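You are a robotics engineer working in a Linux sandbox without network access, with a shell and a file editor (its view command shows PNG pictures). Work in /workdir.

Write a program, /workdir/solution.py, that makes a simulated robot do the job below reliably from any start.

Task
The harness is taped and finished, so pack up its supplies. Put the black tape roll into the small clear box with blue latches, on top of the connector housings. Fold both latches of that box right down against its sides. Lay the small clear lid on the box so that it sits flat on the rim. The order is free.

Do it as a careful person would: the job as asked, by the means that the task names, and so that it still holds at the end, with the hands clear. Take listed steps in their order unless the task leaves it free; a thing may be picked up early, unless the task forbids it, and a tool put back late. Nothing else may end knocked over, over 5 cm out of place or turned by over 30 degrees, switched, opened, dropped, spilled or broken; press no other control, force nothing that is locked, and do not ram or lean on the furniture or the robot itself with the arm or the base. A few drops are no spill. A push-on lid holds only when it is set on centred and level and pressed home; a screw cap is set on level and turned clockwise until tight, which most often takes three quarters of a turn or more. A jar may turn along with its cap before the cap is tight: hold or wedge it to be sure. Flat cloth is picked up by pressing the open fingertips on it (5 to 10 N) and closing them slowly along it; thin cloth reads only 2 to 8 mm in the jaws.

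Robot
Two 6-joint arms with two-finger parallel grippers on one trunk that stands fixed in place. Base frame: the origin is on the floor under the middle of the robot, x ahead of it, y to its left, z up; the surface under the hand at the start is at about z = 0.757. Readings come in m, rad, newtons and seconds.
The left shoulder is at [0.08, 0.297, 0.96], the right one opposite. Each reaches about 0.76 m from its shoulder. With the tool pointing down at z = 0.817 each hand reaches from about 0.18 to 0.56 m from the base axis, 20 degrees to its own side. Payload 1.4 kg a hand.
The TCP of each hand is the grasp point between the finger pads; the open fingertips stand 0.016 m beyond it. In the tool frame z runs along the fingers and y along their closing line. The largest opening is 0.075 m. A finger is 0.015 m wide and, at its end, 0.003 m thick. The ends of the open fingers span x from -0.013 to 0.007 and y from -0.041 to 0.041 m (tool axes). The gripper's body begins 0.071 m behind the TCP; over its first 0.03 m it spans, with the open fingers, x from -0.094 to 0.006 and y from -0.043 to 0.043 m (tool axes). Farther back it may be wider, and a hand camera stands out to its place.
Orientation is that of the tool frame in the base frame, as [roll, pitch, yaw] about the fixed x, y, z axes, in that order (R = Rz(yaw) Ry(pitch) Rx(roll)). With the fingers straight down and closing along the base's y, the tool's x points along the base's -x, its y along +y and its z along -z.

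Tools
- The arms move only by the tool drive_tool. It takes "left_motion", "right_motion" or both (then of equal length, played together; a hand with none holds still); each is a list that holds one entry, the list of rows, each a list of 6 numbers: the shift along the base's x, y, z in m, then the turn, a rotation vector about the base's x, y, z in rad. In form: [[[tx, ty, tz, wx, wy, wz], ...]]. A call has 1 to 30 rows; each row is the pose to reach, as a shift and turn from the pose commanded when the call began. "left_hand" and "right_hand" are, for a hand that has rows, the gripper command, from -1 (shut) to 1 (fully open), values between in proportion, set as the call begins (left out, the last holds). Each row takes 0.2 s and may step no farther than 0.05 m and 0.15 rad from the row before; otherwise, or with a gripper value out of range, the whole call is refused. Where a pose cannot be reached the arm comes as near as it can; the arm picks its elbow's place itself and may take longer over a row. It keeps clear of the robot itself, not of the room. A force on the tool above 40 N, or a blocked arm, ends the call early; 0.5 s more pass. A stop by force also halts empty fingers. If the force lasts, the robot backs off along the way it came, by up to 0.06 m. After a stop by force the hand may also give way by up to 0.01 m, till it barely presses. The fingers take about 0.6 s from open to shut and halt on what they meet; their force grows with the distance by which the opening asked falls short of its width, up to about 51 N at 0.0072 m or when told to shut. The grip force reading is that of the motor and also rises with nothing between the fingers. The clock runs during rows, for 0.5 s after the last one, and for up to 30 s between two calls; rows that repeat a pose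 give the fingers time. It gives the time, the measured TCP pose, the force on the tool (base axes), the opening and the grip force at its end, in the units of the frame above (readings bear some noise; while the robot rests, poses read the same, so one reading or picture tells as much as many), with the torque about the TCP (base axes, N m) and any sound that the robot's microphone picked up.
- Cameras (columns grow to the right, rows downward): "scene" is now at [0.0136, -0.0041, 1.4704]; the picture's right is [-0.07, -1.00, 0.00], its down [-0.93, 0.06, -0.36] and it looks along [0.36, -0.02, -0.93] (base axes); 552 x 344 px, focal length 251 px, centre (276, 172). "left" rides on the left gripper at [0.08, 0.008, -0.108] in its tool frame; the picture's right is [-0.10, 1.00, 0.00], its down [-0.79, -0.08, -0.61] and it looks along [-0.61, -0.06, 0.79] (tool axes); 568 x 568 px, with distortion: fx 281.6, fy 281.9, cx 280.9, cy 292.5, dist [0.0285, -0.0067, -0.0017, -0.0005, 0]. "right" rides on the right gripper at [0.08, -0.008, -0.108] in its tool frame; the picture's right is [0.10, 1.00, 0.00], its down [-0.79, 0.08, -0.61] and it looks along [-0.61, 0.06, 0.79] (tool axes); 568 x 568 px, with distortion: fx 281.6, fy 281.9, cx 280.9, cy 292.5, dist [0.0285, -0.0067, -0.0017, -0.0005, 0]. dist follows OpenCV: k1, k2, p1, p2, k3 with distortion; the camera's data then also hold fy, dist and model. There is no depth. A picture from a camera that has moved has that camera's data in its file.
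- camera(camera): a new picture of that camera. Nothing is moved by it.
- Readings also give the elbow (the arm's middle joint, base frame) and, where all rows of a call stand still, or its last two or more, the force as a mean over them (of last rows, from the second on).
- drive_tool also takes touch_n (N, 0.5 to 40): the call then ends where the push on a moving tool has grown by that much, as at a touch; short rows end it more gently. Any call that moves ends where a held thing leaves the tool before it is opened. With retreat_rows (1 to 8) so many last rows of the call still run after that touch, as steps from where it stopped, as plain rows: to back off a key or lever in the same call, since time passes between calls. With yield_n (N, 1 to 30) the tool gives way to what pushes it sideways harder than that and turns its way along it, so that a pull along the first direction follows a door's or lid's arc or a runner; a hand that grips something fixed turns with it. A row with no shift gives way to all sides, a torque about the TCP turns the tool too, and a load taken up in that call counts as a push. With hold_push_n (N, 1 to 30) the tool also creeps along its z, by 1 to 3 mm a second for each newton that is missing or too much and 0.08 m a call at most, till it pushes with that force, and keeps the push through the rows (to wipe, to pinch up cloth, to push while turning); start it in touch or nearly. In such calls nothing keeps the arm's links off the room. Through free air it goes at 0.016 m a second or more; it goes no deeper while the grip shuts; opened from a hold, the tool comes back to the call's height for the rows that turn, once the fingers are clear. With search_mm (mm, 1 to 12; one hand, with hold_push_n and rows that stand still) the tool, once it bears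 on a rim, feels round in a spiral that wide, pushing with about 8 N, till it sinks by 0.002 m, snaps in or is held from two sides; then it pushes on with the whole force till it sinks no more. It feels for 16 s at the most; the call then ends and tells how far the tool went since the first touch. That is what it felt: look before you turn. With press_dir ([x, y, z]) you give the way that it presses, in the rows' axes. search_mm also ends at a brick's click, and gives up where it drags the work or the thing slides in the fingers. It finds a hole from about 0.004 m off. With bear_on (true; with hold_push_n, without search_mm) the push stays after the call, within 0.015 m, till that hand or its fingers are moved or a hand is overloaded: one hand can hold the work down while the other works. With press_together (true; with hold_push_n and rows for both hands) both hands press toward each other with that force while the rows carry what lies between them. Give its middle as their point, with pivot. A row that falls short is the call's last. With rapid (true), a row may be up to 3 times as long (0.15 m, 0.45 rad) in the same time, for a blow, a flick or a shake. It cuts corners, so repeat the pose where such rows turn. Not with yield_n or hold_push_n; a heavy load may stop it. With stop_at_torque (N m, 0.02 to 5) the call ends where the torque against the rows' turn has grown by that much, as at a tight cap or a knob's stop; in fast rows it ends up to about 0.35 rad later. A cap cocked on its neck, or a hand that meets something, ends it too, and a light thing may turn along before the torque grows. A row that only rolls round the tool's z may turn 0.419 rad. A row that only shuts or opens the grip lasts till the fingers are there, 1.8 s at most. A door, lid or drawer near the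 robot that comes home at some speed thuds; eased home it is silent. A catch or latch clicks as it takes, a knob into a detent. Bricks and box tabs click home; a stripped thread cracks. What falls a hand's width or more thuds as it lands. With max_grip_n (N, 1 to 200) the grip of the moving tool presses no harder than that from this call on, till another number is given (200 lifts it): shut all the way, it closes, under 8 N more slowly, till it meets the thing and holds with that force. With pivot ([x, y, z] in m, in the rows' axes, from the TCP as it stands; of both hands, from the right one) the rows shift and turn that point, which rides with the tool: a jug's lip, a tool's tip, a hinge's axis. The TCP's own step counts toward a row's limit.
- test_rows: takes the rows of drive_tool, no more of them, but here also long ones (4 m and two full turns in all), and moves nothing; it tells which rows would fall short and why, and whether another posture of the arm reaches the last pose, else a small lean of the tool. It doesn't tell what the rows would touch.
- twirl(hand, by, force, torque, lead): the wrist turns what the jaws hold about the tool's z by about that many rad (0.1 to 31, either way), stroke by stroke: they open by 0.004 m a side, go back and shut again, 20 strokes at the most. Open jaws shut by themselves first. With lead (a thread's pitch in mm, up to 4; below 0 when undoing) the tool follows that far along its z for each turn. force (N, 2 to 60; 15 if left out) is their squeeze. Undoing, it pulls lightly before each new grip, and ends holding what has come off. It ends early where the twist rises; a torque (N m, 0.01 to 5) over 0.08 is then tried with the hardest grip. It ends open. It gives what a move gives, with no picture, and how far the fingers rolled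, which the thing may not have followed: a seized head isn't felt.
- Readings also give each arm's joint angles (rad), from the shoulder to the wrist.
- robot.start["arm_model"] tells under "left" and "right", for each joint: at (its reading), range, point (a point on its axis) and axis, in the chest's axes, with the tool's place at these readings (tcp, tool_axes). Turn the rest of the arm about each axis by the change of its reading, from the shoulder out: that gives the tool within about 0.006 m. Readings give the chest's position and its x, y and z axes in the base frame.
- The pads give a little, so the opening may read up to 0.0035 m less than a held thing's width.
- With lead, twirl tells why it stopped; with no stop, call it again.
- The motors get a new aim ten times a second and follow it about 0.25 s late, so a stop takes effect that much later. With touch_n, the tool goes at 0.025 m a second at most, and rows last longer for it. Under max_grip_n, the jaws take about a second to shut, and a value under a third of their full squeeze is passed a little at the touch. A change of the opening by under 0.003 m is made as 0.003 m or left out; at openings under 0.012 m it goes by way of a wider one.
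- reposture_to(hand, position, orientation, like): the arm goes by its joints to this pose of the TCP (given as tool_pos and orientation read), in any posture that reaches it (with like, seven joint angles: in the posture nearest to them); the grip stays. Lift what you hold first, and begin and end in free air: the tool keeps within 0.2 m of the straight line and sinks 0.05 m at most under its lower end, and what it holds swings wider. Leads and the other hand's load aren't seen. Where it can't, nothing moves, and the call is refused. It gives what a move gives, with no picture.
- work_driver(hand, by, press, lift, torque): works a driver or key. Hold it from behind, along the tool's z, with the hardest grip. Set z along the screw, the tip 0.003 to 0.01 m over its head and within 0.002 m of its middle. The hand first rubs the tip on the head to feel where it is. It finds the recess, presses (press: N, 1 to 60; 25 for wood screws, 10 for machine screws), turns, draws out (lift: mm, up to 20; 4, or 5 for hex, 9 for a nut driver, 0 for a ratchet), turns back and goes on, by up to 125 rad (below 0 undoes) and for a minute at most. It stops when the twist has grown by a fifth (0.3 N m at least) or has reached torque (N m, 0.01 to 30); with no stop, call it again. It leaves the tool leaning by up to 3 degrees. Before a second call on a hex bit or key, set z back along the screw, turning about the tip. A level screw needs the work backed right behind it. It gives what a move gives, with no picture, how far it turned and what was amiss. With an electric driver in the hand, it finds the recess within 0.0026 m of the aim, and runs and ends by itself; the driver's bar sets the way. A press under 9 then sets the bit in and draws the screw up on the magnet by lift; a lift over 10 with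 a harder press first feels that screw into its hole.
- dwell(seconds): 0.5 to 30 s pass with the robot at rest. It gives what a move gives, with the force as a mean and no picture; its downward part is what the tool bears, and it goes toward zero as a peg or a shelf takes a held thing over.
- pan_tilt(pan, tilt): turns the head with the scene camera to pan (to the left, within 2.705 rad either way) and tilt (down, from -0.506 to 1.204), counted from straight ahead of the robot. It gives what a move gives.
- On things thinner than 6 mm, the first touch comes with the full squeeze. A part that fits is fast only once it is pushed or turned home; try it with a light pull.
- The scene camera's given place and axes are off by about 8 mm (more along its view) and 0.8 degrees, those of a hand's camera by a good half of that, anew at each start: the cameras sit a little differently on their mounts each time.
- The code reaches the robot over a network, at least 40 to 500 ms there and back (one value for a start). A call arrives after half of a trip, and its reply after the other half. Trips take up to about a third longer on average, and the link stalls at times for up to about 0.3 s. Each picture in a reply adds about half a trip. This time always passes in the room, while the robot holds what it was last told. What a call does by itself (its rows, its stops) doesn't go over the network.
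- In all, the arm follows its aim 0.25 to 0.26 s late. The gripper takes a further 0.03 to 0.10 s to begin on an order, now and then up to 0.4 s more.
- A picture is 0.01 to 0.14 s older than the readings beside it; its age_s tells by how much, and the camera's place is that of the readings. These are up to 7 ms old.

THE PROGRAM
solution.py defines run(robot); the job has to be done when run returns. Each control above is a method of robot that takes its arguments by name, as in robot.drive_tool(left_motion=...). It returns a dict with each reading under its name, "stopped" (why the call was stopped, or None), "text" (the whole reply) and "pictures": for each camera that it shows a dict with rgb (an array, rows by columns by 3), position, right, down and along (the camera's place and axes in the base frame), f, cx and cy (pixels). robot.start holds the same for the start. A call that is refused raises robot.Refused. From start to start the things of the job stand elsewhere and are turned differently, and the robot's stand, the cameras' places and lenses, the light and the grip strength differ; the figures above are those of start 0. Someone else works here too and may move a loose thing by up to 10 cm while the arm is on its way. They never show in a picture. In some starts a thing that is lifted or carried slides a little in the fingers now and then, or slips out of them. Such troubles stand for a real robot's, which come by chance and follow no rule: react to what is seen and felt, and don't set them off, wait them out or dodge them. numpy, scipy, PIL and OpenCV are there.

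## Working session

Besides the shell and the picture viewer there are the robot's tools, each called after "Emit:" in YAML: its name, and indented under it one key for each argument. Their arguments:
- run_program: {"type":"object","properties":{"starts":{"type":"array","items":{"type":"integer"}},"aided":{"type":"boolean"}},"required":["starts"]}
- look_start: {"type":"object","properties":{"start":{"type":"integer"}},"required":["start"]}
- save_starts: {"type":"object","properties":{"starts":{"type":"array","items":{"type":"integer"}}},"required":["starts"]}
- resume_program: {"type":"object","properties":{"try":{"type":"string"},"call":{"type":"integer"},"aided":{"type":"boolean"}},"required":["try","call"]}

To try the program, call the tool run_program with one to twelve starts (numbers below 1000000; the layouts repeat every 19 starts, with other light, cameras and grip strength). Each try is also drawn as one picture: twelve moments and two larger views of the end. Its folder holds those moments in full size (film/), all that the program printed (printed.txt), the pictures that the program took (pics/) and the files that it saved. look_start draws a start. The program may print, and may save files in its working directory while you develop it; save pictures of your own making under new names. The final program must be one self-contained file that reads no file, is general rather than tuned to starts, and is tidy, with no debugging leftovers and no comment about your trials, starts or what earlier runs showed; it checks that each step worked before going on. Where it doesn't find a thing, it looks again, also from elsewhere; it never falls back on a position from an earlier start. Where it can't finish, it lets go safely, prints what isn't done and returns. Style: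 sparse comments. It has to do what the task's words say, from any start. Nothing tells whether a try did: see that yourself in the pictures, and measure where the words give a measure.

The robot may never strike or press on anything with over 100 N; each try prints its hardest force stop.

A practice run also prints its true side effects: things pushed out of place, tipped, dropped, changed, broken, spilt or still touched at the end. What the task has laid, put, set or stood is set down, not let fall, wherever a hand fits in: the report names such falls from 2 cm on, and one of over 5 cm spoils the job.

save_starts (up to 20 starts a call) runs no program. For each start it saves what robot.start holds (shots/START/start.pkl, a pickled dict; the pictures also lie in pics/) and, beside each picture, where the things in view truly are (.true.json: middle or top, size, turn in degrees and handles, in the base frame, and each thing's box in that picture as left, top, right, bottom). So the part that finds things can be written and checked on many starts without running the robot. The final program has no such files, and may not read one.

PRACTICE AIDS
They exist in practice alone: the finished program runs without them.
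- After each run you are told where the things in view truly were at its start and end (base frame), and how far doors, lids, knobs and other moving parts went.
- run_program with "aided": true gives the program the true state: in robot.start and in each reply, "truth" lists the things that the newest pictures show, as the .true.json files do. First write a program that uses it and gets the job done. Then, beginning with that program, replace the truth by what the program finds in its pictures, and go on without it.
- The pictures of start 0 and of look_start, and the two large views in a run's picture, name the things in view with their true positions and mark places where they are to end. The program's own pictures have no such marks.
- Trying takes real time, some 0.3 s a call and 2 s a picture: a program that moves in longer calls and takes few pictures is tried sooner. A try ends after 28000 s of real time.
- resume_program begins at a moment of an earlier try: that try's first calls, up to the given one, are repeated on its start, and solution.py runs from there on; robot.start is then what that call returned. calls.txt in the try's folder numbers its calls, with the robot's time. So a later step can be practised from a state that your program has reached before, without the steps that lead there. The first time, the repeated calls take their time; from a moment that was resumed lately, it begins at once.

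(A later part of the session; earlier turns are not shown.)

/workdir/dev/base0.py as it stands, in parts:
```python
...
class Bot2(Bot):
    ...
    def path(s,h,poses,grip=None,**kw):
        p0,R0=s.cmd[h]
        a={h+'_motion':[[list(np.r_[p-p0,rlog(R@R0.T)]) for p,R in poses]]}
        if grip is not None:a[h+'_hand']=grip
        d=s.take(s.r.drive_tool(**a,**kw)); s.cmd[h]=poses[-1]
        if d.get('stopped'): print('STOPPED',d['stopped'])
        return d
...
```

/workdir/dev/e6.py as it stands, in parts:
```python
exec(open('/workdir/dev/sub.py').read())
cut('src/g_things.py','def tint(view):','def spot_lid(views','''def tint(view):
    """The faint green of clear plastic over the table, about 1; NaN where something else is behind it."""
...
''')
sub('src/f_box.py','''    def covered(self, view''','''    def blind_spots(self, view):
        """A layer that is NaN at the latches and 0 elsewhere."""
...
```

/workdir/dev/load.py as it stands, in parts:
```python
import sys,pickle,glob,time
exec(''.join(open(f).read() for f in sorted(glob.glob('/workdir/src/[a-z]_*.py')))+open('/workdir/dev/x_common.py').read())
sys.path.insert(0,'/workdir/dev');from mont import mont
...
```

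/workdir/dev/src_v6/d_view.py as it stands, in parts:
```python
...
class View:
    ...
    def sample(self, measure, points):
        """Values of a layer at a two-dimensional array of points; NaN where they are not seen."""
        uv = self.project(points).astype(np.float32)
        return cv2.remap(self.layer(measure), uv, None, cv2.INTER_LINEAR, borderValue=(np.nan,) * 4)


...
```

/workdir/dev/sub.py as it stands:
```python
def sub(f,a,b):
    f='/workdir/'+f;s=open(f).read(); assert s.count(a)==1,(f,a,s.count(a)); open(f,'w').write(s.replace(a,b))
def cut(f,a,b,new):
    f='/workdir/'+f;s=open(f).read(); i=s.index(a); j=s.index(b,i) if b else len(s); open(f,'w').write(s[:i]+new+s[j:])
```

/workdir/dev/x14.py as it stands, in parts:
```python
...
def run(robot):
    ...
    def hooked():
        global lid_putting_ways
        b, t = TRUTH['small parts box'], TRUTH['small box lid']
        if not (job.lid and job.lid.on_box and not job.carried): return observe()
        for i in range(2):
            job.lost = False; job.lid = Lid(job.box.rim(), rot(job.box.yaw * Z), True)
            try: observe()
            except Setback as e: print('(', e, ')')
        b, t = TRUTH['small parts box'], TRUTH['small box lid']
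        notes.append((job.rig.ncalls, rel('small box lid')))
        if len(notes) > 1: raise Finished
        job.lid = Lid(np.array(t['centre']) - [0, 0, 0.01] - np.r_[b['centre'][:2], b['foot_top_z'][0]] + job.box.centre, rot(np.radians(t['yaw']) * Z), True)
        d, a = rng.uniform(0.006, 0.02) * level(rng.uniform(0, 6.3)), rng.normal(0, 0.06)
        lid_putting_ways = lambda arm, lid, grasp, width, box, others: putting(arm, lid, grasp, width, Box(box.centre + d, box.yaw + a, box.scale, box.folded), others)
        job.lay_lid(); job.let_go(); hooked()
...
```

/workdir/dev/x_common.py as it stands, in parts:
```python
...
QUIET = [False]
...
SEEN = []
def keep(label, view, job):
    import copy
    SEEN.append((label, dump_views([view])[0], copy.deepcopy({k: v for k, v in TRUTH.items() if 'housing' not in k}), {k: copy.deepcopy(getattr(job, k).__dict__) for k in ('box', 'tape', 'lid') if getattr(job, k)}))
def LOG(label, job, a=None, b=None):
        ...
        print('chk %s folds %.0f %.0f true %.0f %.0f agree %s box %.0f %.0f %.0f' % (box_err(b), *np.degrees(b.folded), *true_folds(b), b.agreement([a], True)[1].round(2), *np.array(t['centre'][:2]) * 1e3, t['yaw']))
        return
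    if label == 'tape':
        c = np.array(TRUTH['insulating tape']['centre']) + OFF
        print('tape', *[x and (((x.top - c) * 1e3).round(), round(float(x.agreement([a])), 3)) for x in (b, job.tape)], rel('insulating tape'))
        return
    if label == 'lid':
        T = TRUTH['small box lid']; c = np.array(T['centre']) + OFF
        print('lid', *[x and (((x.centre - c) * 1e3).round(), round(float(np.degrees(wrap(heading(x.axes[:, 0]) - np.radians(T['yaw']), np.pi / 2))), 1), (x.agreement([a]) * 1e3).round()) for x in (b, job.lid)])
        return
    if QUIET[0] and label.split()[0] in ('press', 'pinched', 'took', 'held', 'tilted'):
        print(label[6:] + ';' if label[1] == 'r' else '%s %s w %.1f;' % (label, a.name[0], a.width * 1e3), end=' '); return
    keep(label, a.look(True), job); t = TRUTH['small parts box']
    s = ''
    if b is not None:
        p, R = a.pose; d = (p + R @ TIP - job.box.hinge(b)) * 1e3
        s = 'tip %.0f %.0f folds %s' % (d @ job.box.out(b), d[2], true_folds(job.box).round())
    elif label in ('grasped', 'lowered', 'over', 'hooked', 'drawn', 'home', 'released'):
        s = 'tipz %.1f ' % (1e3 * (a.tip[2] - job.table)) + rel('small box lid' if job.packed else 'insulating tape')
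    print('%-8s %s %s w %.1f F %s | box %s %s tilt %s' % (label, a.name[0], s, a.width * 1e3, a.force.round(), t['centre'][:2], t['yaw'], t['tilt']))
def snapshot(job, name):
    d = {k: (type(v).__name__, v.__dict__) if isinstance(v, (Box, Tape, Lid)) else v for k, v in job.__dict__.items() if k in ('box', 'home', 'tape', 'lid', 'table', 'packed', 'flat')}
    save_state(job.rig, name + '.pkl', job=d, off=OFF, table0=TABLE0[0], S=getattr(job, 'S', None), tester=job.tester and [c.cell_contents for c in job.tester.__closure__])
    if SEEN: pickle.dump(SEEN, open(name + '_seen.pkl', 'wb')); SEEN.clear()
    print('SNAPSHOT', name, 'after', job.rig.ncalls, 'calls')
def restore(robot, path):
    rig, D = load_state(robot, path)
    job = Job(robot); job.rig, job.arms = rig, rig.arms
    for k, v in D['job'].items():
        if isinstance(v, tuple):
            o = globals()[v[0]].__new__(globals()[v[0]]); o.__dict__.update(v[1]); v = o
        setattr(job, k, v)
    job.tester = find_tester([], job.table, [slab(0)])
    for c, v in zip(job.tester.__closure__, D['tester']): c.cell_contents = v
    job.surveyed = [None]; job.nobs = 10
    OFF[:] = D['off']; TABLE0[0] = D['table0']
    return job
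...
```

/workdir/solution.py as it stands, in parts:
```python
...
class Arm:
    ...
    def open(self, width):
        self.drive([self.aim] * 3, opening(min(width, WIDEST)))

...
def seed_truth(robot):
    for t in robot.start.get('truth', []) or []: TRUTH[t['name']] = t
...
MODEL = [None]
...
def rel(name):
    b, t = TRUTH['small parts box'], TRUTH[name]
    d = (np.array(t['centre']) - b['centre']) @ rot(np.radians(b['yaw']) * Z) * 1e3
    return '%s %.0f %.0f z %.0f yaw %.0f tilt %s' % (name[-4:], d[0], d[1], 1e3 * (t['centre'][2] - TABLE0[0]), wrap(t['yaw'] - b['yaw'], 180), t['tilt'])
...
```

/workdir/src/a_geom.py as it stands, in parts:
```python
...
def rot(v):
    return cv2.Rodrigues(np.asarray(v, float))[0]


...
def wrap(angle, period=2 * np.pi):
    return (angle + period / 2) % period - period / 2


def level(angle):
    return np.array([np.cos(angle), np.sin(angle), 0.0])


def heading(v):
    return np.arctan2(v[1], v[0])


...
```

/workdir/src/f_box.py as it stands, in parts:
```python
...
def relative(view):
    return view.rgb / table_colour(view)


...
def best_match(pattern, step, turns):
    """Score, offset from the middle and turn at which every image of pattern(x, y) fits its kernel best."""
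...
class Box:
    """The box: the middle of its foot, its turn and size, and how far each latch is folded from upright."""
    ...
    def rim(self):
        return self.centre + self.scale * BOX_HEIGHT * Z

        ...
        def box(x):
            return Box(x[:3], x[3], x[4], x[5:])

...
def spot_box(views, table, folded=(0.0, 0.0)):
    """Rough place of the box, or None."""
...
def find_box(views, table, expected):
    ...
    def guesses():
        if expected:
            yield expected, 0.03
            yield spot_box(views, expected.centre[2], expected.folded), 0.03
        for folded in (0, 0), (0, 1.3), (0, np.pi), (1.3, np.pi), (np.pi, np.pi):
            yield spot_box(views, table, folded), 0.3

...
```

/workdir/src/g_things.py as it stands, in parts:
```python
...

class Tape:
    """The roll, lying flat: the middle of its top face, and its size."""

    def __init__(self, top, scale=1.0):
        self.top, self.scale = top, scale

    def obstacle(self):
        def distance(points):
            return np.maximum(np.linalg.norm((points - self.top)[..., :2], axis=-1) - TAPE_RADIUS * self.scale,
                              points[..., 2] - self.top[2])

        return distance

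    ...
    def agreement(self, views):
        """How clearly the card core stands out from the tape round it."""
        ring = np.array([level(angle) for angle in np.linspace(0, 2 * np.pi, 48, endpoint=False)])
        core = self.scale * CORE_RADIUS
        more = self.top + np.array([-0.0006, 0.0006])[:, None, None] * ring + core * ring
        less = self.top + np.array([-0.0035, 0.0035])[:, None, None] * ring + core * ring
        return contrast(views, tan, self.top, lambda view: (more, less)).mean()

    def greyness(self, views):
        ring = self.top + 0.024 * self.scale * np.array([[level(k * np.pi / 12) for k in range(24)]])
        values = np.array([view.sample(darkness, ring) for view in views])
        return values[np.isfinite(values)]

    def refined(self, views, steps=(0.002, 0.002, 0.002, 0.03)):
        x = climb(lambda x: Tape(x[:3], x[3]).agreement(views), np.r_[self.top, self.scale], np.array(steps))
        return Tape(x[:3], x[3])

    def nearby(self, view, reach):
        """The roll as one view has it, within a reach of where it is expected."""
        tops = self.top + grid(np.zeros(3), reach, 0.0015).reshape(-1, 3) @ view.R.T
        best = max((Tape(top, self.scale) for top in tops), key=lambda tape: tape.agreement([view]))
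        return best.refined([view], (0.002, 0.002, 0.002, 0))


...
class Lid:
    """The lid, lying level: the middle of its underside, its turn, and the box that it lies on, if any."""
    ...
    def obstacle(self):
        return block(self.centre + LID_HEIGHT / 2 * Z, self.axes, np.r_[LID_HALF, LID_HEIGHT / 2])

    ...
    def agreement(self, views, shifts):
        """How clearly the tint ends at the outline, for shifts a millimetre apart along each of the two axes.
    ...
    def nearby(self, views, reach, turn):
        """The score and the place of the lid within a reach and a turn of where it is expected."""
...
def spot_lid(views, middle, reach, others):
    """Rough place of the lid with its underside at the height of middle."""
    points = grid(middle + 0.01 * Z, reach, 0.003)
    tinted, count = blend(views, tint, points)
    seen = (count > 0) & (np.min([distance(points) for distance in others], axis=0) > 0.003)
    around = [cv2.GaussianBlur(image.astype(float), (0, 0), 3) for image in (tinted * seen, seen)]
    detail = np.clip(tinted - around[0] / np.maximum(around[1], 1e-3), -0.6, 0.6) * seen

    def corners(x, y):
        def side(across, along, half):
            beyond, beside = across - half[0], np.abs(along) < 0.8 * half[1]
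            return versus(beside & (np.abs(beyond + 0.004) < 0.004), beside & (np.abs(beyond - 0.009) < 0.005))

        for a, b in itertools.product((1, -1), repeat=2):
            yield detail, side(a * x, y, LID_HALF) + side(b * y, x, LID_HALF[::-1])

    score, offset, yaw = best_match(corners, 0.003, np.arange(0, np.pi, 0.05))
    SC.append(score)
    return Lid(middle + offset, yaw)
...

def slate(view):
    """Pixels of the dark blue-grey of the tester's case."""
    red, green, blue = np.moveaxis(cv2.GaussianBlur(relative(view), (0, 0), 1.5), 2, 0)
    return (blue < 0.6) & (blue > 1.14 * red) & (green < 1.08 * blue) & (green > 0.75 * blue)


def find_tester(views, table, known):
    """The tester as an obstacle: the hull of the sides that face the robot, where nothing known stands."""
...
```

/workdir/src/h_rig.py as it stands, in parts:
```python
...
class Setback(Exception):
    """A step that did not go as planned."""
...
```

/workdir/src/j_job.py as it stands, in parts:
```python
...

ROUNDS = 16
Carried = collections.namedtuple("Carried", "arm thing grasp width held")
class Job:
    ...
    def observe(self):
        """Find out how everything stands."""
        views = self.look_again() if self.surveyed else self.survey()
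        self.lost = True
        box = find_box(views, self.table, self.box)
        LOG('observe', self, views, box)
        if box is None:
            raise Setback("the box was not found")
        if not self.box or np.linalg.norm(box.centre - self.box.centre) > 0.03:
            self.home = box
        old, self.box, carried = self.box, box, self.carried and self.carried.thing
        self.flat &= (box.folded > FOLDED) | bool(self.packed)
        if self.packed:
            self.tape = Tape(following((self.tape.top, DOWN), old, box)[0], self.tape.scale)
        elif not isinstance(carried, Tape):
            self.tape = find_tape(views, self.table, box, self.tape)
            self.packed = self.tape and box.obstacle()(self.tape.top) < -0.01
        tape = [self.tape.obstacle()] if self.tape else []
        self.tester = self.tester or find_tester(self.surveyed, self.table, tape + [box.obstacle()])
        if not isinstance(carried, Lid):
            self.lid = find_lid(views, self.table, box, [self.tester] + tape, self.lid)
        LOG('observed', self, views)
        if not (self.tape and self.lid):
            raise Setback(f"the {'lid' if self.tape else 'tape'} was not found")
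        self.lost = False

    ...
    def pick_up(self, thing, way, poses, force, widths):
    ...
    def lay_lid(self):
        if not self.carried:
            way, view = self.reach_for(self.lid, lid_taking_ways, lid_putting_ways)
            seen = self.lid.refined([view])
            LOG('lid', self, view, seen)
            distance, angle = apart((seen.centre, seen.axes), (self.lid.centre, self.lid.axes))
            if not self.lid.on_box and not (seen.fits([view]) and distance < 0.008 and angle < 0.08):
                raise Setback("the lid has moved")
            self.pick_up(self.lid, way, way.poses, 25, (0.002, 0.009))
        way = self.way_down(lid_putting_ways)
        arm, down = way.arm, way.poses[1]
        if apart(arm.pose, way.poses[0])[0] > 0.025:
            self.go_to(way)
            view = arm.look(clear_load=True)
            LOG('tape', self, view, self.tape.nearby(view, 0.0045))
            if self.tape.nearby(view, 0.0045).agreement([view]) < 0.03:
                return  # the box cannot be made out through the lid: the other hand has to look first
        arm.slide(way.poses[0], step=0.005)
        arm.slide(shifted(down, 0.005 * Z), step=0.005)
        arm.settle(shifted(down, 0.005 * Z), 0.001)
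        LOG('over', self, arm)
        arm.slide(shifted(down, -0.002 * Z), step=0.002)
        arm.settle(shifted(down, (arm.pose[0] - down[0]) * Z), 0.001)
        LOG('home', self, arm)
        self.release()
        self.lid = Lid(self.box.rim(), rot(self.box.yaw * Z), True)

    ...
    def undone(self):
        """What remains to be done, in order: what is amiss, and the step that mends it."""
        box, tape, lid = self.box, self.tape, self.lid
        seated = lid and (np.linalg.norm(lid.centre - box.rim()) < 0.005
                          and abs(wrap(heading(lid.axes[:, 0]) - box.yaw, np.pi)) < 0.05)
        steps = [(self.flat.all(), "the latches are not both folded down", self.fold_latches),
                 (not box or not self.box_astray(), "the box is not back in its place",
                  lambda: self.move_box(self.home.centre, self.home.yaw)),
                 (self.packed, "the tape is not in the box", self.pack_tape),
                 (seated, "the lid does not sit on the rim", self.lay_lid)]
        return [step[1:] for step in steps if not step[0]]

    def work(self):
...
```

```bash
cd /workdir && cp -r src dev/src_v7 && cat > /tmp/e.py <<'EOF'
import sys; sys.path.insert(0,'/workdir/dev')
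from sub import *
g='src/g_things.py'
cut(g,'    def greyness','    def refined','''    def veiled(self, views):
        """Whether the black of the roll looks grey, as it does under the lid."""
        ring = self.top + 0.024 * self.scale * np.array([[level(k * np.pi / 12) for k in range(24)]])
        values = np.array([view.sample(brightness, ring) for view in views])
        return np.percentile(np.r_[0, values[np.isfinite(values)]], 25) > 0.49

''')
sub(g,'''class Tape:''','''def brightness(view):
    return relative(view).mean(2)


class Tape:''')
cut(g,'    score, offset, yaw = best_match(corners','def slate','''    _, offset, yaw = best_match(corners, 0.003, np.arange(0, np.pi, 0.05))
    return Lid(middle + offset, yaw)


def find_lid(views, table, box, others, on_box):
    """The lid, on the box or else on the table; or None."""
    if on_box:
        lid = Lid(box.rim(), box.yaw, box).nearby(views, 0.045, 0.48)[1]
    else:
        lid = spot_lid(views, np.r_[0.45, -0.05, table], 0.4, others + [box.obstacle()])
    score, lid = lid.nearby(views, 0.008, 0.08)
    return lid if score > 0.27 else None


''')
j='src/j_job.py'
sub(j,'''            self.lid = find_lid(views, self.table, box, [self.tester] + tape, self.lid)
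''','''            self.lid = find_lid(views, self.table, box, [self.tester] + tape, self.packed and self.tape.veiled(views))
''')
cut(j,'            seen = self.lid.refined([view])','            self.pick_up(self.lid','''            score, seen = self.lid.nearby([view], 0.01, 0.06)
            LOG('lid', self, view, (score, seen))
            if not self.lid.box and (score < 0.23 or np.linalg.norm(seen.centre - self.lid.centre) > 0.008):
                raise Setback("the lid has moved")
''')
sub(j,'Lid(self.box.rim(), rot(self.box.yaw * Z), True)','Lid(self.box.rim(), self.box.yaw, self.box)')
sub(j,'''        seated = lid and (np.linalg.norm(lid.centre - box.rim()) < 0.005
                          and abs(wrap(heading(lid.axes[:, 0]) - box.yaw, np.pi)) < 0.05)
''','''        seated = lid and np.linalg.norm(lid.centre - box.rim()) < 0.006 and abs(wrap(lid.yaw - box.yaw, np.pi)) < 0.07
''')
sub(j,'''        box, tape, lid = self.box, self.tape, self.lid
''','''        box, lid = self.box, self.lid
''')
x='dev/x_common.py'
sub(x,'''(job.lid.agreement(a) * 1e3).round()), '| true\'''','''round(job.lid.nearby(a, 0.002, 0.01)[0], 2)), '| true\'''')
cut(x,"        print('lid', *[x and","        return\n    if QUIET",'''        print('lid', round(b[0], 2), *[x and (((x.centre - c) * 1e3).round(), round(float(np.degrees(wrap(x.yaw - np.radians(T['yaw']), np.pi / 2))), 1)) for x in (b[1], job.lid)])
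''')
sub(x,'''{k: copy.deepcopy(getattr(job, k).__dict__) for k in ('box', 'tape', 'lid') if getattr(job, k)}''','''{k: copy.deepcopy(plain(getattr(job, k))) for k in ('box', 'tape', 'lid') if getattr(job, k)}''')
sub(x,'def keep(label','''def plain(o):
    return {k: bool(v) if k == 'box' else v for k, v in o.__dict__.items()}
def keep(label''')
sub(x,'(type(v).__name__, v.__dict__)','(type(v).__name__, plain(v))')
sub(x,'''    job.tester = find_tester([], job.table''','''    if job.lid: job.lid = Lid(job.lid.centre, heading(job.lid.axes[:, 0]), job.box if job.lid.__dict__.get('box', job.lid.__dict__.get('on_box')) else None)
    job.tester = find_tester([], job.table''')
sub('dev/x14.py','job.lid.on_box','job.lid.box')
sub('dev/x14.py','Lid(job.box.rim(), rot(job.box.yaw * Z), True)','Lid(job.box.rim(), job.box.yaw, job.box)')
sub('dev/x14.py',"rot(np.radians(t['yaw']) * Z), True)","np.radians(t['yaw']), job.box)")
EOF
python3 /tmp/e.py && cat src/b_kin.py src/c_body.py && cat dev/fake.py | head -60
```

```text
# ---------------------------------------------------------------- arm kinematics

# Errors of an arm: joint offsets, sag under gravity, gear play, the camera's turn and shift on its mount,
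# and the shift of the arm's foot.
OFFSET, SAG, PLAY = slice(0, 6), slice(6, 12), slice(12, 18)
MOUNT_TURN, MOUNT_SHIFT, FOOT_SHIFT = slice(18, 21), slice(21, 24), slice(24, 27)
ERROR_MEAN = np.r_[np.zeros(6), [0, 0.0008, 0, 0.006, 0.005, 0.01], [-0.0022] + [-0.0003] * 5, np.zeros(9)]
ERROR_SPREAD = np.r_[[0.012] * 3, [0.05] * 3, [1e-6, 0.001, 0.002, 0.006, 0.006, 0.01], [0.0015] * 6, [0.007] * 6,
                     [0.01] * 3]
LINK_MASS = np.array([0.0, 1.0, 1.0, 0.4, 0.4, 0.7])
STIFFNESS = np.array([80, 80, 80, 10, 10, 10.0])  # N m per rad between a joint and its aim
FLEX = 0.00025  # m per N by which the fingertips give without the motors seeing it
TIP = np.array([-0.001, 0.0, 0.016])  # between the fingertips, in the tool frame
HOME = np.array([0, 0, np.pi / 2, 0, np.pi / 2, 0])  # upper arm upright, the rest straight ahead
STRAIGHT_ELBOW = 0.24


class Chain:
    """Kinematics of one arm, as read and as it truly stands. Joint angles and poses may come in stacks."""

    def __init__(self, model, chest):
        self.at = np.array(model["at"])[JOINTS]
        self.points = np.array(model["point"])[JOINTS] + chest
        self.axes = unit(np.array(model["axis"])[JOINTS])
        self.low, self.high = np.array(model["range"])[JOINTS].T
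        self.tcp = np.array(model["tcp"]) + chest
        self.tool_axes = square_up(np.array(model["tool_axes"]).T)
        self.home = self.frames(HOME)
        self.error = ERROR_MEAN.copy()

    def frames(self, q):
        """TCP, tool axes, and a point and the direction of every joint axis."""
        R, t = np.tile(np.eye(3), q.shape[:-1] + (1, 1)), 0.0
        points, axes = [], []
        for i, K in enumerate(skew(self.axes)):
            points.append(R @ self.points[i] + t)
            axes.append(R @ self.axes[i])
            angle = (q[..., i] - self.at[i])[..., None, None]
            R = R @ (np.eye(3) + np.sin(angle) * K + (1 - np.cos(angle)) * K @ K)
            t = points[-1] - R @ self.points[i]
        return R @ self.tcp + t, R @ self.tool_axes, np.stack(points, -2), np.stack(axes, -2)

    def solve(self, p, R):
        """Joint angles for a pose, with the elbow up; NaN where the arm is much too short."""
        tcp, tool_axes, points, axes = self.home
        R = R @ tool_axes.T
        wrist = p + R @ (np.r_[points[4, 0], points[5, 1:]] - tcp) - points[0]
        pan = np.arctan2(wrist[..., 1], wrist[..., 0])
        c, s = np.cos(pan)[..., None], np.sin(pan)[..., None]
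        ahead, left = c * R[..., 0, :] + s * R[..., 1, :], c * R[..., 1, :] - s * R[..., 0, :]
        pitch = np.arctan2(-R[..., 2, 0], ahead[..., 0])
        shoulder, upper, fore, palm = np.diff(points[:5], axis=0)
        far = np.hypot(wrist[..., 0], wrist[..., 1]) - shoulder[0] - palm[0] * np.cos(pitch)
        up = wrist[..., 2] - shoulder[2] + palm[0] * np.sin(pitch)
        a, b = upper[2], np.hypot(fore[0], fore[2])
        cosine = (far ** 2 + up ** 2 - a * a - b * b) / (2 * a * b)
        elbow = np.arccos(np.where(cosine < 1.06, np.clip(cosine, -1, 0.995), np.nan))
        q2 = np.arctan2(far, up) - np.arctan2(b * np.sin(elbow), a + b * np.cos(elbow))
        q3 = elbow - np.arctan2(fore[0], fore[2])
        turns = [pan * axes[0, 2], q2, q3, pitch - q2 - q3, np.arcsin(np.clip(left[..., 0], -1, 1)) * axes[4, 2],
                 np.arctan2(-left[..., 2], left[..., 1]) * axes[5, 0]]
        return HOME + np.stack(turns, -1)

    def gravity(self, q):
        p, _, points, axes = self.frames(q)
        middles = (points + np.concatenate([points[..., 1:, :], p[..., None, :]], -2)) / 2
        borne = np.triu(np.ones((6, 6))) * LINK_MASS
        moment = borne @ middles - borne.sum(1)[:, None] * points
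        return -9.8 * (axes[..., 0] * moment[..., 1] - axes[..., 1] * moment[..., 0])

    def bend(self, q, slack=0.0):
        """True joint angles less the read ones."""
        e = self.error
        return e[OFFSET] + e[SAG] * self.gravity(q) + e[PLAY] * slack

    def reading(self, p, R):
        """Read joint angles at which the tool truly has a pose."""
        true = self.solve(p - self.error[FOOT_SHIFT], R)
        return true - self.bend(true - self.error[OFFSET])

    def strained(self, q, force):
        """Aimed joint angles at which the arm, standing at q, pushes with a force at its fingertips."""
        p, R, points, axes = self.frames(q)
        return q + np.cross(axes, (p + R @ TIP)[..., None, :] - points) @ force / STIFFNESS

    def room(self, q):
        """How far the joints are from the ends of their ranges and the arm from full stretch; negative beyond."""
        ends = np.minimum(q - self.low, self.high - q).min(-1)
        return np.nan_to_num(np.minimum(ends, (q[..., 2] - STRAIGHT_ELBOW) ** 2), nan=-1)

    def carry(self, q, slack, p, R):
        """Where a frame on the tool truly is, given where it is read; also the joint axes."""
        _, _, points, axes = self.frames(q)
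        for point, axis, angle in zip(points[::-1], axes[::-1], self.bend(q, slack)[::-1]):
            Q = rot(axis * angle)
            p, R = Q @ (p - point) + point, Q @ R
        return p + self.error[FOOT_SHIFT], R, points + self.error[FOOT_SHIFT], axes


# ---------------------------------------------------------------- the robot's shape

# Sections of a finger in the tool frame: z, x of the slanted edge, thickness. The straight edge is at x = 0.006.
FINGER = np.array([[0.016, -0.008, 0.003], [0.008, -0.015, 0.004], [0.0, -0.021, 0.005], [-0.01, -0.03, 0.0075],
                   [-0.022, -0.041, 0.012], [-0.038, -0.06, 0.018], [-0.056, -0.092, 0.024]])
FINGER_BALLS = np.array([[x, t / 2, min(z, 0.0145), t / 2] for z, edge, t in FINGER
                         for x in np.linspace(edge + t / 2, 0.006 - t / 2, 3 if z > -0.03 else 5)])
HAND_BALLS = np.array([[x, y, -0.079, 0.017] for x in (-0.08, -0.056, -0.032, -0.008) for y in (-0.028, 0, 0.028)]
                      + [[-0.044, 0, z, 0.032] for z in (-0.11, -0.14, -0.17)]
                      + [[-0.082, 0, -0.1, 0.018], [0.005, 0, -0.12, 0.013], [0.035, 0, -0.12, 0.014],
                         [0.08, 0, -0.117, 0.028]])
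FINGERS, FOREARM, UPPER_ARM = 2 * len(FINGER_BALLS), 7, 5  # numbers of balls


def finger_balls(width):
    one = FINGER_BALLS + [0, width / 2, 0, 0]
    return np.r_[one, one * [1, -1, 1, 1]]


def hand_balls(p, R, width):
    """Centres and radii of balls that fill the fingers (first) and the rest of the hand."""
    balls = np.r_[finger_balls(width), HAND_BALLS]
    return p[..., None, :] + balls[:, :3] @ np.swapaxes(R, -1, -2), balls[:, 3]


def arm_balls(chain, q, width):
    """The same for a whole arm at read joint angles."""
    p, R, points, axes = chain.frames(q + chain.bend(q))
    centres, radii = hand_balls(p, R, width)
    shoulder, elbow, wrist, motor = (points[..., i, :] for i in (1, 2, 3, 4))
    up = axes[..., 4, :] * chain.home[3][4, 2]
    crook = 0.06 * np.cross(unit(wrist - elbow), axes[..., 2, :])
    links = [(motor + 0.008 * up, 0.04), (motor + 0.028 * up, 0.038), (wrist, 0.058), (elbow, 0.06)]
    links += [(wrist + (elbow + crook - wrist) * s, 0.044) for s in np.linspace(0.14, 0.86, 6)]
    links += [(shoulder + (elbow - shoulder) * s, 0.05) for s in np.linspace(0, 0.8, UPPER_ARM)]
    centres = np.concatenate([centres, np.stack([c for c, _ in links], -2)], -2)
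    return centres + chain.error[FOOT_SHIFT], np.r_[radii, [r for _, r in links]]


def gap(a, b):
    """Least clearance between two sets of balls."""
    square = (a[0] ** 2).sum(-1)[..., None] + (b[0] ** 2).sum(-1)[..., None, :] - 2 * a[0] @ np.swapaxes(b[0], -1, -2)
    return (np.sqrt(np.maximum(square, 0)) - a[1][:, None] - b[1]).min((-2, -1))


def some(balls, part):
    return balls[0][..., part, :], balls[1][part]


def own_gap(balls):
    """Clearance between a hand and the upper arm that carries it."""
    return gap(some(balls, slice(-UPPER_ARM - FOREARM)), some(balls, slice(-UPPER_ARM, None)))


def block(middle, axes, half):
    """An obstacle: the distance of points from a block."""
    def distance(points):
        beyond = np.abs((points - middle) @ axes) - half
        return np.linalg.norm(np.maximum(beyond, 0), axis=-1) + np.minimum(beyond.max(-1), 0)

    return distance


def slab(top):
    return lambda points: points[..., 2] - top


def block_gap(balls, blocks):
    """Least clearance between balls and obstacles."""
    return np.min([(distance(balls[0]) - balls[1]).min(-1) for distance in blocks], axis=0)


CHEST = block([0.04, 0, 0.7], np.eye(3), [0.12, 0.42, 0.205])
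"""Kinematic stand-in for the robot, to catch programming errors offline."""
class Fake:
    class Refused(Exception): pass
    def __init__(s, start):
        s.start = pickle.load(open(f'/workdir/shots/{start}/start.pkl', 'rb')); s.n = 0; s.rows = 0
        s.ch = {h: Chain(s.start['arm_model'][h], np.array(s.start['chest position'])) for h in HANDS}
        s.pose = {h: (np.array(s.start[h + '_tool_pos']), Rotation.from_euler('xyz', s.start[h + '_orientation']).as_matrix()) for h in HANDS}
        s.w = {h: 0.075 for h in HANDS}
    def reply(s, **k):
        s.n += 1; r = dict(stopped=None, text='', time=0, **k)
        for h in HANDS:
            q = np.zeros(7); q[JOINTS] = s.ch[h].solve(*s.pose[h]); assert np.isfinite(q).all()
            r.update({h + '_tool_pos': s.pose[h][0], h + '_orientation': Rotation.from_matrix(s.pose[h][1]).as_euler('xyz'), h + '_joint angles': q, h + '_force': [0, 0, 0], h + '_width': s.w[h]})
        return r
    def drive_tool(s, **k):
        for h in HANDS:
            if h + '_motion' in k:
                rows = np.array(k[h + '_motion'][0]); assert 1 <= len(rows) <= 30; s.rows += len(rows)
                last = np.zeros(6)
                for row in rows:
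                    assert np.linalg.norm(row[:3] - last[:3]) <= 0.05 and np.linalg.norm(rotvec(rot(row[3:]) @ rot(last[3:]).T)) <= 0.15, (row, last); last = row
                s.pose[h] = s.pose[h][0] + last[:3], rot(last[3:]) @ s.pose[h][1]
                if h + '_hand' in k: assert -1 <= k[h + '_hand'] <= 1; s.w[h] = max((k[h + '_hand'] + 1) / 2 * 0.075, 0.0025)
        return s.reply()
    def camera(s, camera): return s.reply(pictures={camera: s.start['pictures'][camera]})
    def pan_tilt(s, **k): return s.reply()
```

```bash
cd /workdir && cat src/e_calib.py
```

```text
# ---------------------------------------------------------------- self-calibration

FINGER_TIP = np.array([0.005, 0.00165, 0.016])  # y beyond the inner face


def find_fingertips(views):
    """Pixels of the two open fingertips, which stay dark while the background changes."""
    view = views[0]
    p, R = view.tool_pose
    grey = np.percentile([v.rgb.mean(2) for v in views], 85, axis=0).astype(np.float32)
    tips = []
    for side in (-1, 1):
        place = FINGER_TIP * [1, side, 1] + side * view.width / 2 * Y
        u, v = view.pixels((p + R @ place - view.read_t) @ view.read_R).astype(int)
        patch = cv2.resize(grey[v - 50:v + 60, u - 45:u + 45], None, fx=4, fy=4, interpolation=cv2.INTER_CUBIC)
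        labels, _ = ndimage.label(patch < (np.percentile(patch, 3) + np.median(patch[:60])) / 2)
        bottom = labels[-1][labels[-1] > 0]
        if not len(bottom):
            continue
        rows, cols = np.nonzero(labels == np.bincount(bottom).argmax())
        end = cols[rows < rows.min() + 8]
        if rows.min() > 0 and np.ptp(end) < 50:
            tips.append((place, np.array([u - 45 + (end.mean() - 1.5) / 4, v - 50 + (rows.min() - 2) / 4])))
    return tips


def fingertip_misses(view, tips):
    """Pixel misses of the fingertips under the present mount errors, and their derivative."""
    p, R = view.tool_pose
    t, axes = view.mounted()
    misses, rows = [], []
    for place, pixel in tips:
        local = (p + R @ place - t) @ axes
        lens = view.f[:, None] * np.c_[np.eye(2), -local[:2] / local[2]] / local[2]
        J = np.zeros((2, len(ERROR_MEAN)))
        J[:, MOUNT_TURN], J[:, MOUNT_SHIFT] = lens @ skew(local), -lens @ axes.T @ R
        misses.append(view.pixels(local) - pixel)
        rows.append(J)
    return np.concatenate(misses), np.concatenate(rows)


def features(view):
    grey = cv2.GaussianBlur(cv2.cvtColor(view.rgb, cv2.COLOR_RGB2GRAY), (0, 0), 0.6)
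    grey = cv2.createCLAHE(2.0, (6, 6)).apply(grey)
    sift = cv2.SIFT_create(1500, 3, 0.02, 10, 1.6, cv2.CV_32F, True)
    keys, codes = sift.detectAndCompute(grey, view.free(8).astype(np.uint8))
    if len(keys) < 10:
        return np.zeros((0, 2)), np.zeros((0, 128), np.float32)
    return view.normalised([k.pt for k in keys]), np.sqrt(codes / codes.sum(1, keepdims=True))


def match(a, b, turn):
    """Indices of the features that two views share; turn is roughly that from camera a to camera b."""
    if min(len(a[0]), len(b[0])) < 20:
        return None
    likeness = a[1] @ b[1].T
    i, j = np.arange(len(likeness)), likeness.argmax(1)
    best, mutual = likeness[i, j], likeness.argmax(0)[j] == i
    likeness[i, j] = 0
    keep = mutual & (1 - best < 0.64 * (1 - likeness.max(1)))
    i, j = i[keep], j[keep]
    if len(i) < 20:
        return None
    E, fits = cv2.findEssentialMat(a[0][i], b[0][j], np.eye(3), cv2.USAC_MAGSAC, 0.999, 0.004)
    if E is None or fits.sum() < 16:
        return None
    fits = fits.ravel() > 0
    miss = min(np.linalg.norm(rotvec(R @ turn.T)) for R in cv2.decomposeEssentialMat(E[:3])[:2])
    return (i[fits], j[fits]) if miss < 0.25 else None


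def link_tracks(views, found):
    """Join matches into points seen three times or more: view, point and image position of each sighting."""
    first = np.r_[0, np.cumsum([len(f[0]) for f in found])]
    ends = [np.zeros((2, 0), int)]
    for a, b in itertools.combinations(range(len(views)), 2):
        shared = match(found[a], found[b], views[b].R.T @ views[a].R)
        if shared is not None:
            ends.append(np.array([first[a] + shared[0], first[b] + shared[1]]))
    ends = np.concatenate(ends, axis=1)
    graph = sparse.coo_matrix((np.ones(ends.shape[1]), ends), shape=(first[-1],) * 2)
    track = sparse.csgraph.connected_components(graph, directed=False)[1]
    cam = np.repeat(np.arange(len(views)), np.diff(first))
    count = np.bincount(track)
    distinct = np.bincount(np.unique(track * len(views) + cam) // len(views))
    keep = ((count >= 3) & (count == distinct))[track]
    return cam[keep], np.unique(track[keep], return_inverse=True)[1], np.concatenate([f[0] for f in found])[keep]


def log_grey(view):
    return np.log(view.rgb.mean(2) + 20)


def plane_tracks(views, middle, reach, step, search):
    """Sightings of the marks on a level surface, found by matching patches of the pictures laid flat on it."""
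    points, half = grid(middle, reach, step), 11
    flats, total, weight = [], 0, 1e-9
    for view in views:
        flat = view.sample(log_grey, points)
        steep = (view.t[2] - middle[2]) / np.linalg.norm(points - view.t, axis=-1)
        seen = (np.isfinite(flat) & (steep > 0.45)).astype(np.float32)
        flat = np.nan_to_num(flat) * seen
        flat -= cv2.GaussianBlur(flat, (0, 0), 8) / np.maximum(cv2.GaussianBlur(seen, (0, 0), 8), 1e-3)
        flats.append((flat * seen, seen))
        total, weight = total + flat * seen * steep ** 3, weight + seen * steep ** 3
    common = cv2.GaussianBlur((total / weight).astype(np.float32), (0, 0), 0.7)
    often = cv2.erode((sum(seen for _, seen in flats) >= 4).astype(np.uint8), np.ones((2 * (half + search) + 3,) * 2),
                      borderValue=0)
    corners = cv2.goodFeaturesToTrack(common, 250, 0.001, half, mask=often, blockSize=11)
    sightings = []
    for number, (j, i) in enumerate([] if corners is None else corners[:, 0].astype(int)):
        patch = common[i - half:i + half + 1, j - half:j + half + 1]
        window = np.s_[i - half - search:i + half + search + 1, j - half - search:j + half + search + 1]
        for cam, (flat, seen) in enumerate(flats):
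            if not seen[window].all():
                continue
            scores = cv2.matchTemplate(flat[window], patch, cv2.TM_CCOEFF_NORMED)
            a, b = np.unravel_index(scores.argmax(), scores.shape)
            if scores[a, b] < 0.7 or min(a, b) == 0 or max(a, b) == 2 * search:
                continue
            slope = np.gradient(scores[a - 1:a + 2, b - 1:b + 2].astype(float), edge_order=2)
            curve = np.array([np.gradient(s, edge_order=2) for s in slope])[..., 1, 1]
            if np.linalg.eigvalsh(curve).max() < -0.008:
                offset = np.array([a, b]) - search - np.linalg.solve(curve, np.array(slope)[:, 1, 1])
                local = (points[i, j] + np.r_[offset * step, 0] - views[cam].t) @ views[cam].R
                sightings.append([cam, number, *local[:2] / local[2]])
    sightings = np.array(sightings).reshape(-1, 4)
    cam, number = sightings[:, :2].T.astype(int)
    keep = np.bincount(number, minlength=1)[number] >= 4
    return cam[keep], np.unique(number[keep], return_inverse=True)[1], sightings[keep, 2:]


def joined(*tracks):
    first = np.cumsum([0] + [point.max(initial=-1) + 1 for _, point, _ in tracks])
    tracks = [(cam, point + n, xy) for (cam, point, xy), n in zip(tracks, first)]
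    return [np.concatenate(part) for part in zip(*tracks)]


def summed(index, values, size):
    flat = sparse.csr_matrix((np.ones(len(index)), (index, np.arange(len(index)))), (size, len(index)))
    return (flat @ values.reshape(len(index), -1)).reshape((size,) + values.shape[1:])


def triangulate(R, t, cam, point, xy):
    rays = unit((R[cam] @ np.c_[xy, np.ones(len(xy))][..., None])[..., 0])
    across = np.eye(3) - rays[:, :, None] * rays[:, None]
    n = point.max() + 1
    ahead = summed(point, t[cam] + 0.8 * rays, n) / np.bincount(point)[:, None]
    A = summed(point, across, n) + 2e-4 * np.eye(3)
    points = np.linalg.solve(A, summed(point, across @ t[cam][..., None], n) + 2e-4 * ahead[..., None])[..., 0]
    behind = np.unique(point[((points[point] - t[cam]) * rays).sum(1) < 0.08])
    points[behind] = ahead[behind]
    return points


def adjust(views, chains, tips, cam, point, xy):
    """Bundle adjustment of the arms' errors. Returns the well-seen points and the share of sightings that fit."""
    n, m, size = len(views), point.max() + 1, len(ERROR_MEAN)
    R, t = np.array([v.R for v in views]), np.array([v.t for v in views])
    points = triangulate(R, t, cam, point, xy)
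    own = np.repeat([0.0015, 0.0007], 3) ** -2.0
    for i in range(45):
        offset = points[point] - t[cam]
        local = (offset[:, None] @ R[cam])[:, 0]
        depth = np.maximum(local[:, 2], 0.03)
        miss = (local[:, :2] / depth[:, None] - xy) * views[0].f
        length = np.linalg.norm(miss, axis=1)
        weight = (4 / (1 + (length / max(0.7, 30 * 0.8 ** i)) ** 2))[:, None, None]
        lens = np.zeros((len(miss), 2, 3))
        lens[:, 0, 0] = lens[:, 1, 1] = 1 / depth
        lens[:, :, 2] = -local[:, :2] / depth[:, None] ** 2
        Jp = views[0].f[:, None] * lens @ R[cam].transpose(0, 2, 1)
        Jc = np.concatenate([Jp @ skew(offset), -Jp], axis=2)
        Wp, Wc = Jp.transpose(0, 2, 1) * weight, Jc.transpose(0, 2, 1) * weight
        reach = np.maximum(np.linalg.norm(points - t.mean(0), axis=1), 0.3)
        spread = np.linalg.inv(summed(point, Wp @ Jp, m) + np.eye(3) * (0.3 / reach ** 2)[:, None, None])
        pull = summed(point, Wp @ miss[..., None], m)

        def blocks(values):
            rows = (6 * cam)[:, None, None] + np.arange(6)[:, None] + np.zeros(3, int)
            cols = (3 * point)[:, None, None] + np.arange(3) + np.zeros((6, 1), int)
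            return sparse.csr_matrix((values.ravel(), (rows.ravel(), cols.ravel())), (6 * n, 3 * m))

        coupling, reduced = blocks(Wc @ Jp), blocks(Wc @ Jp @ spread[point])
        H, g = np.zeros((6 * n + size * len(chains),) * 2), np.zeros(6 * n + size * len(chains))
        H[:6 * n, :6 * n] = sparse.block_diag(list(summed(cam, Wc @ Jc, n))).toarray()
        H[:6 * n, :6 * n] -= (reduced @ coupling.T).toarray()
        g[:6 * n] = summed(cam, Wc @ miss[..., None], n).ravel() - reduced @ pull.ravel()

        def constrain(index, J, residual, weights):
            H[np.ix_(index, index)] += J.T * weights @ J
            g[index] += J.T * weights @ residual

        for k, chain in enumerate(chains):
            index = 6 * n + size * k + np.arange(size)
            constrain(index, np.eye(size), chain.error - ERROR_MEAN, ERROR_SPREAD ** -2.0)
            mine = [j for j, v in enumerate(views) if v.chain is chain]
            if tips[k]:
                residual, J = fingertip_misses(views[mine[0]], tips[k])
                constrain(index, J, residual, 0.5 ** -2)
            for j in mine:
                t0, R0, J = views[j].predicted()
                constrain(np.r_[6 * j:6 * j + 6, index], np.c_[np.eye(6), -J],
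                          np.r_[rotvec(R[j] @ R0.T), t[j] - t0], own)
        step = -np.linalg.solve(H, g)
        shift = -(spread @ (pull + (coupling.T @ step[:6 * n]).reshape(m, 3, 1)))[..., 0]
        points += shift * np.minimum(1, 0.4 * reach / (np.linalg.norm(shift, axis=1) + 1e-9))[:, None]
        moves = step[:6 * n].reshape(n, 6)
        R, t = Rotation.from_rotvec(moves[:, :3]).as_matrix() @ R, t + moves[:, 3:]
        for chain, change in zip(chains, step[6 * n:].reshape(-1, size)):
            chain.error += change
    for view, R_j, t_j in zip(views, R, t):
        view.R, view.t = R_j, t_j
    sure = (np.bincount(point, length < 1.2, m) >= 3) & (spread[:, 2, 2] < 0.003 ** 2)
    return points[sure], np.mean(length < 1.5)


def table_height(points):
    """Height of the lowest crowded layer among the surveyed points of the work area."""
    z = points[np.abs(points - WORK_AREA).max(1) < 0.3, 2]
    levels = WORK_AREA[2] + np.arange(-0.035, 0.035, 0.0005)
    crowd = np.exp(-0.5 * ((z - levels[:, None]) / 0.0015) ** 2).sum(1)
    peaks = (crowd > 0.25 * crowd.max()) & (crowd == ndimage.maximum_filter1d(crowd, 9))
    return levels[peaks.argmax()] - 0.001


def calibrate(views, chains):
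    """Fit the arms' errors to the pictures. Returns the height of the table, or None if the fit is poor."""
    tips = [find_fingertips([view for view in views if view.chain is chain]) for chain in chains]
    tracks = link_tracks(views, [features(view) for view in views])
    if len(tracks[0]) < 100:
        return None
    points, share = adjust(views, chains, tips, *tracks)
    for _ in range(2):
        marks = plane_tracks(views, np.r_[WORK_AREA[:2], table_height(points) + 0.002], 0.36, 0.001, 6)
        points, share = adjust(views, chains, tips, *joined(tracks, marks))
    return table_height(points) if share > 0.8 and len(points) > 60 else None
```

```bash
cd /workdir && cat > /tmp/e.py <<'EOF'
import sys; sys.path.insert(0,'/workdir/dev')
from sub import *
f='src/f_box.py'
sub(f,'''            yield expected, 0.03
            yield spot_box(views, expected.centre[2], expected.folded), 0.03
''','''            yield Box(np.r_[expected.centre[:2], table], expected.yaw, expected.scale, expected.folded), 0.03
            yield spot_box(views, table, expected.folded), 0.03
''')
sub('src/j_job.py','ROUNDS = 16','ROUNDS = 20')
EOF
python3 /tmp/e.py && cat > dev/x12.py <<'EOF'


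def run(robot):
    import io, contextlib, traceback
    seed_truth(robot); MODEL[0] = {k: robot.start[k] for k in ('arm_model', 'chest position')}; QUIET[0] = True
    job = Job(robot)
    with open('log.txt', 'w') as log, contextlib.redirect_stdout(log):
        try: job.work()
        except Exception: print('Setback CRASH', traceback.format_exc())
    print([l[l.index('Setback') + 9:].strip()[:70] for l in open('log.txt') if 'Setback' in l], [u[0] for u in job.undone()], rel('small box lid'))
EOF
bash dev/build.sh x12 && python3 -m pyflakes solution.py 2>&1 | head; grep -n "on_box\|\.fits(\|\.refined(" src/j_job.py src/i_plan.py
```

```text
python3.13: No module named pyflakes
src/j_job.py:122:        box = self.box.refined([view], [0.004, 0.004, 0.0005, 0.03, 0.001, *folds])
src/j_job.py:124:        if not box.fits([view], bare=True):
```

Emit:
run_program:
  starts: [32,35]
  aided: true

```text
start 32: the program ran to its end; ended at 852 s after 401 calls; force stops 0; side effects: none; picture: runs/048_start32/film.png
truly, at the start (base frame, m): left latch of the small parts box middle [0.524, 0.163, 0.823], turned to 180.0 degrees (shut 0.0, open 180.0); right latch of the small parts box middle [0.476, 0.047, 0.823], turned to 180.0 degrees (shut 0.0, open 180.0); insulating tape middle [0.705, -0.119, 0.769], turned -23.0 degrees; small parts box middle [0.5, 0.105, 0.787], turned -113.0 degrees; small box lid middle [0.46, -0.168, 0.769], turned -164.0 degrees; small box rim top [0.5, 0.105, 0.814], turned -113.0 degrees; connector housing middle [0.458, 0.123, 0.768], turned 154.0 degrees; connector housing middle [0.446, 0.095, 0.768], turned 175.0 degrees; connector housing middle [0.47, 0.151, 0.768], turned -112.0 degrees; connector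 housing middle [0.486, 0.111, 0.768], turned -94.0 degrees; connector housing middle [0.474, 0.083, 0.768], turned -14.0 degrees; connector housing middle [0.498, 0.139, 0.768], turned 136.0 degrees; connector housing middle [0.514, 0.099, 0.768], turned -113.0 degrees; connector housing middle [0.502, 0.071, 0.768], turned -4.0 degrees; connector housing middle [0.526, 0.127, 0.768], turned 45.0 degrees; connector housing middle [0.53, 0.059, 0.768], turned -136.0 degrees
truly, at the end (base frame, m): left latch of the small parts box middle [0.522, 0.167, 0.793], turned to -0.0 degrees (shut 0.0, open 180.0); right latch of the small parts box middle [0.466, 0.05, 0.793], turned to -0.0 degrees (shut 0.0, open 180.0); insulating tape middle [0.492, 0.102, 0.782], turned -18.0 degrees; small parts box middle [0.494, 0.108, 0.787], turned -116.0 degrees; small box lid middle [0.492, 0.109, 0.824], turned -116.0 degrees; small box rim top [0.494, 0.108, 0.814], turned -116.0 degrees
truly, parts that move: left latch of the small parts box turns from 0 (shut) to 180 (open) degrees: 180 at the start, -0 to 180 on the way, -0 at the end; right latch of the small parts box turns from 0 (shut) to 180 (open) degrees: 180 at the start, -0 to 180 on the way, -0 at the end; tester power switch turns from -22 (shut) to 22 (open) degrees: -22 at the start, -22 to -22 on the way, -22 at the end; test button slides from 0 (shut) to 4 (open) mm: -0 at the start, -0 to -0 on the way, -0 at the end
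['there is no clear way for the left arm.', 'the lid has moved.'] []  lid -0 -2 z 65 yaw 0 tilt 0

start 35: the program ran to its end; ended at 754 s after 335 calls; force stops 0; side effects: none; picture: runs/048_start35/film.png
truly, at the start (base frame, m): left latch of the small parts box middle [0.499, 0.181, 0.832], turned to 180.0 degrees (shut 0.0, open 180.0); right latch of the small parts box middle [0.486, 0.055, 0.832], turned to 180.0 degrees (shut 0.0, open 180.0); insulating tape middle [0.518, -0.238, 0.778], turned 71.0 degrees; small parts box middle [0.492, 0.118, 0.796], turned -96.0 degrees; small box lid middle [0.381, -0.135, 0.778], turned 80.0 degrees; small box rim top [0.492, 0.118, 0.823], turned -96.0 degrees; connector housing middle [0.45, 0.153, 0.777], turned -95.0 degrees; connector housing middle [0.447, 0.123, 0.777], turned 171.0 degrees; connector housing middle [0.444, 0.092, 0.777], turned -168.0 degrees; connector housing middle [0.48, 0.15, 0.777], turned 153.0 degrees; connector housing middle [0.477, 0.12, 0.777], turned -77.0 degrees; connector housing middle [0.474, 0.089, 0.777], turned 3.0 degrees; connector housing middle [0.51, 0.147, 0.777], turned 62.0 degrees; connector housing middle [0.507, 0.116, 0.777], turned -96.0 degrees; connector housing middle [0.504, 0.086, 0.777], turned 13.0 degrees; connector housing middle [0.541, 0.144, 0.777], turned 18.0 degrees
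truly, at the end (base frame, m): left latch of the small parts box middle [0.501, 0.182, 0.803], turned to -0.0 degrees (shut 0.0, open 180.0); right latch of the small parts box middle [0.49, 0.052, 0.803], turned to -0.0 degrees (shut 0.0, open 180.0); insulating tape middle [0.496, 0.115, 0.792], turned 85.0 degrees; small parts box middle [0.496, 0.117, 0.796], turned -95.0 degrees; small box lid middle [0.494, 0.118, 0.833], turned 85.0 degrees; small box rim top [0.496, 0.117, 0.823], turned -95.0 degrees
truly, parts that move: left latch of the small parts box turns from 0 (shut) to 180 (open) degrees: 180 at the start, -0 to 180 on the way, -0 at the end; right latch of the small parts box turns from 0 (shut) to 180 (open) degrees: 180 at the start, -0 to 180 on the way, -0 at the end; test button slides from 0 (shut) to 4 (open) mm: -0 at the start, -0 to -0 on the way, -0 at the end; tester power switch turns from -22 (shut) to 22 (open) degrees: -22 at the start, -22 to -22 on the way, -22 at the end
['the tape has moved.'] []  lid -1 -2 z 65 yaw 0 tilt 0
```

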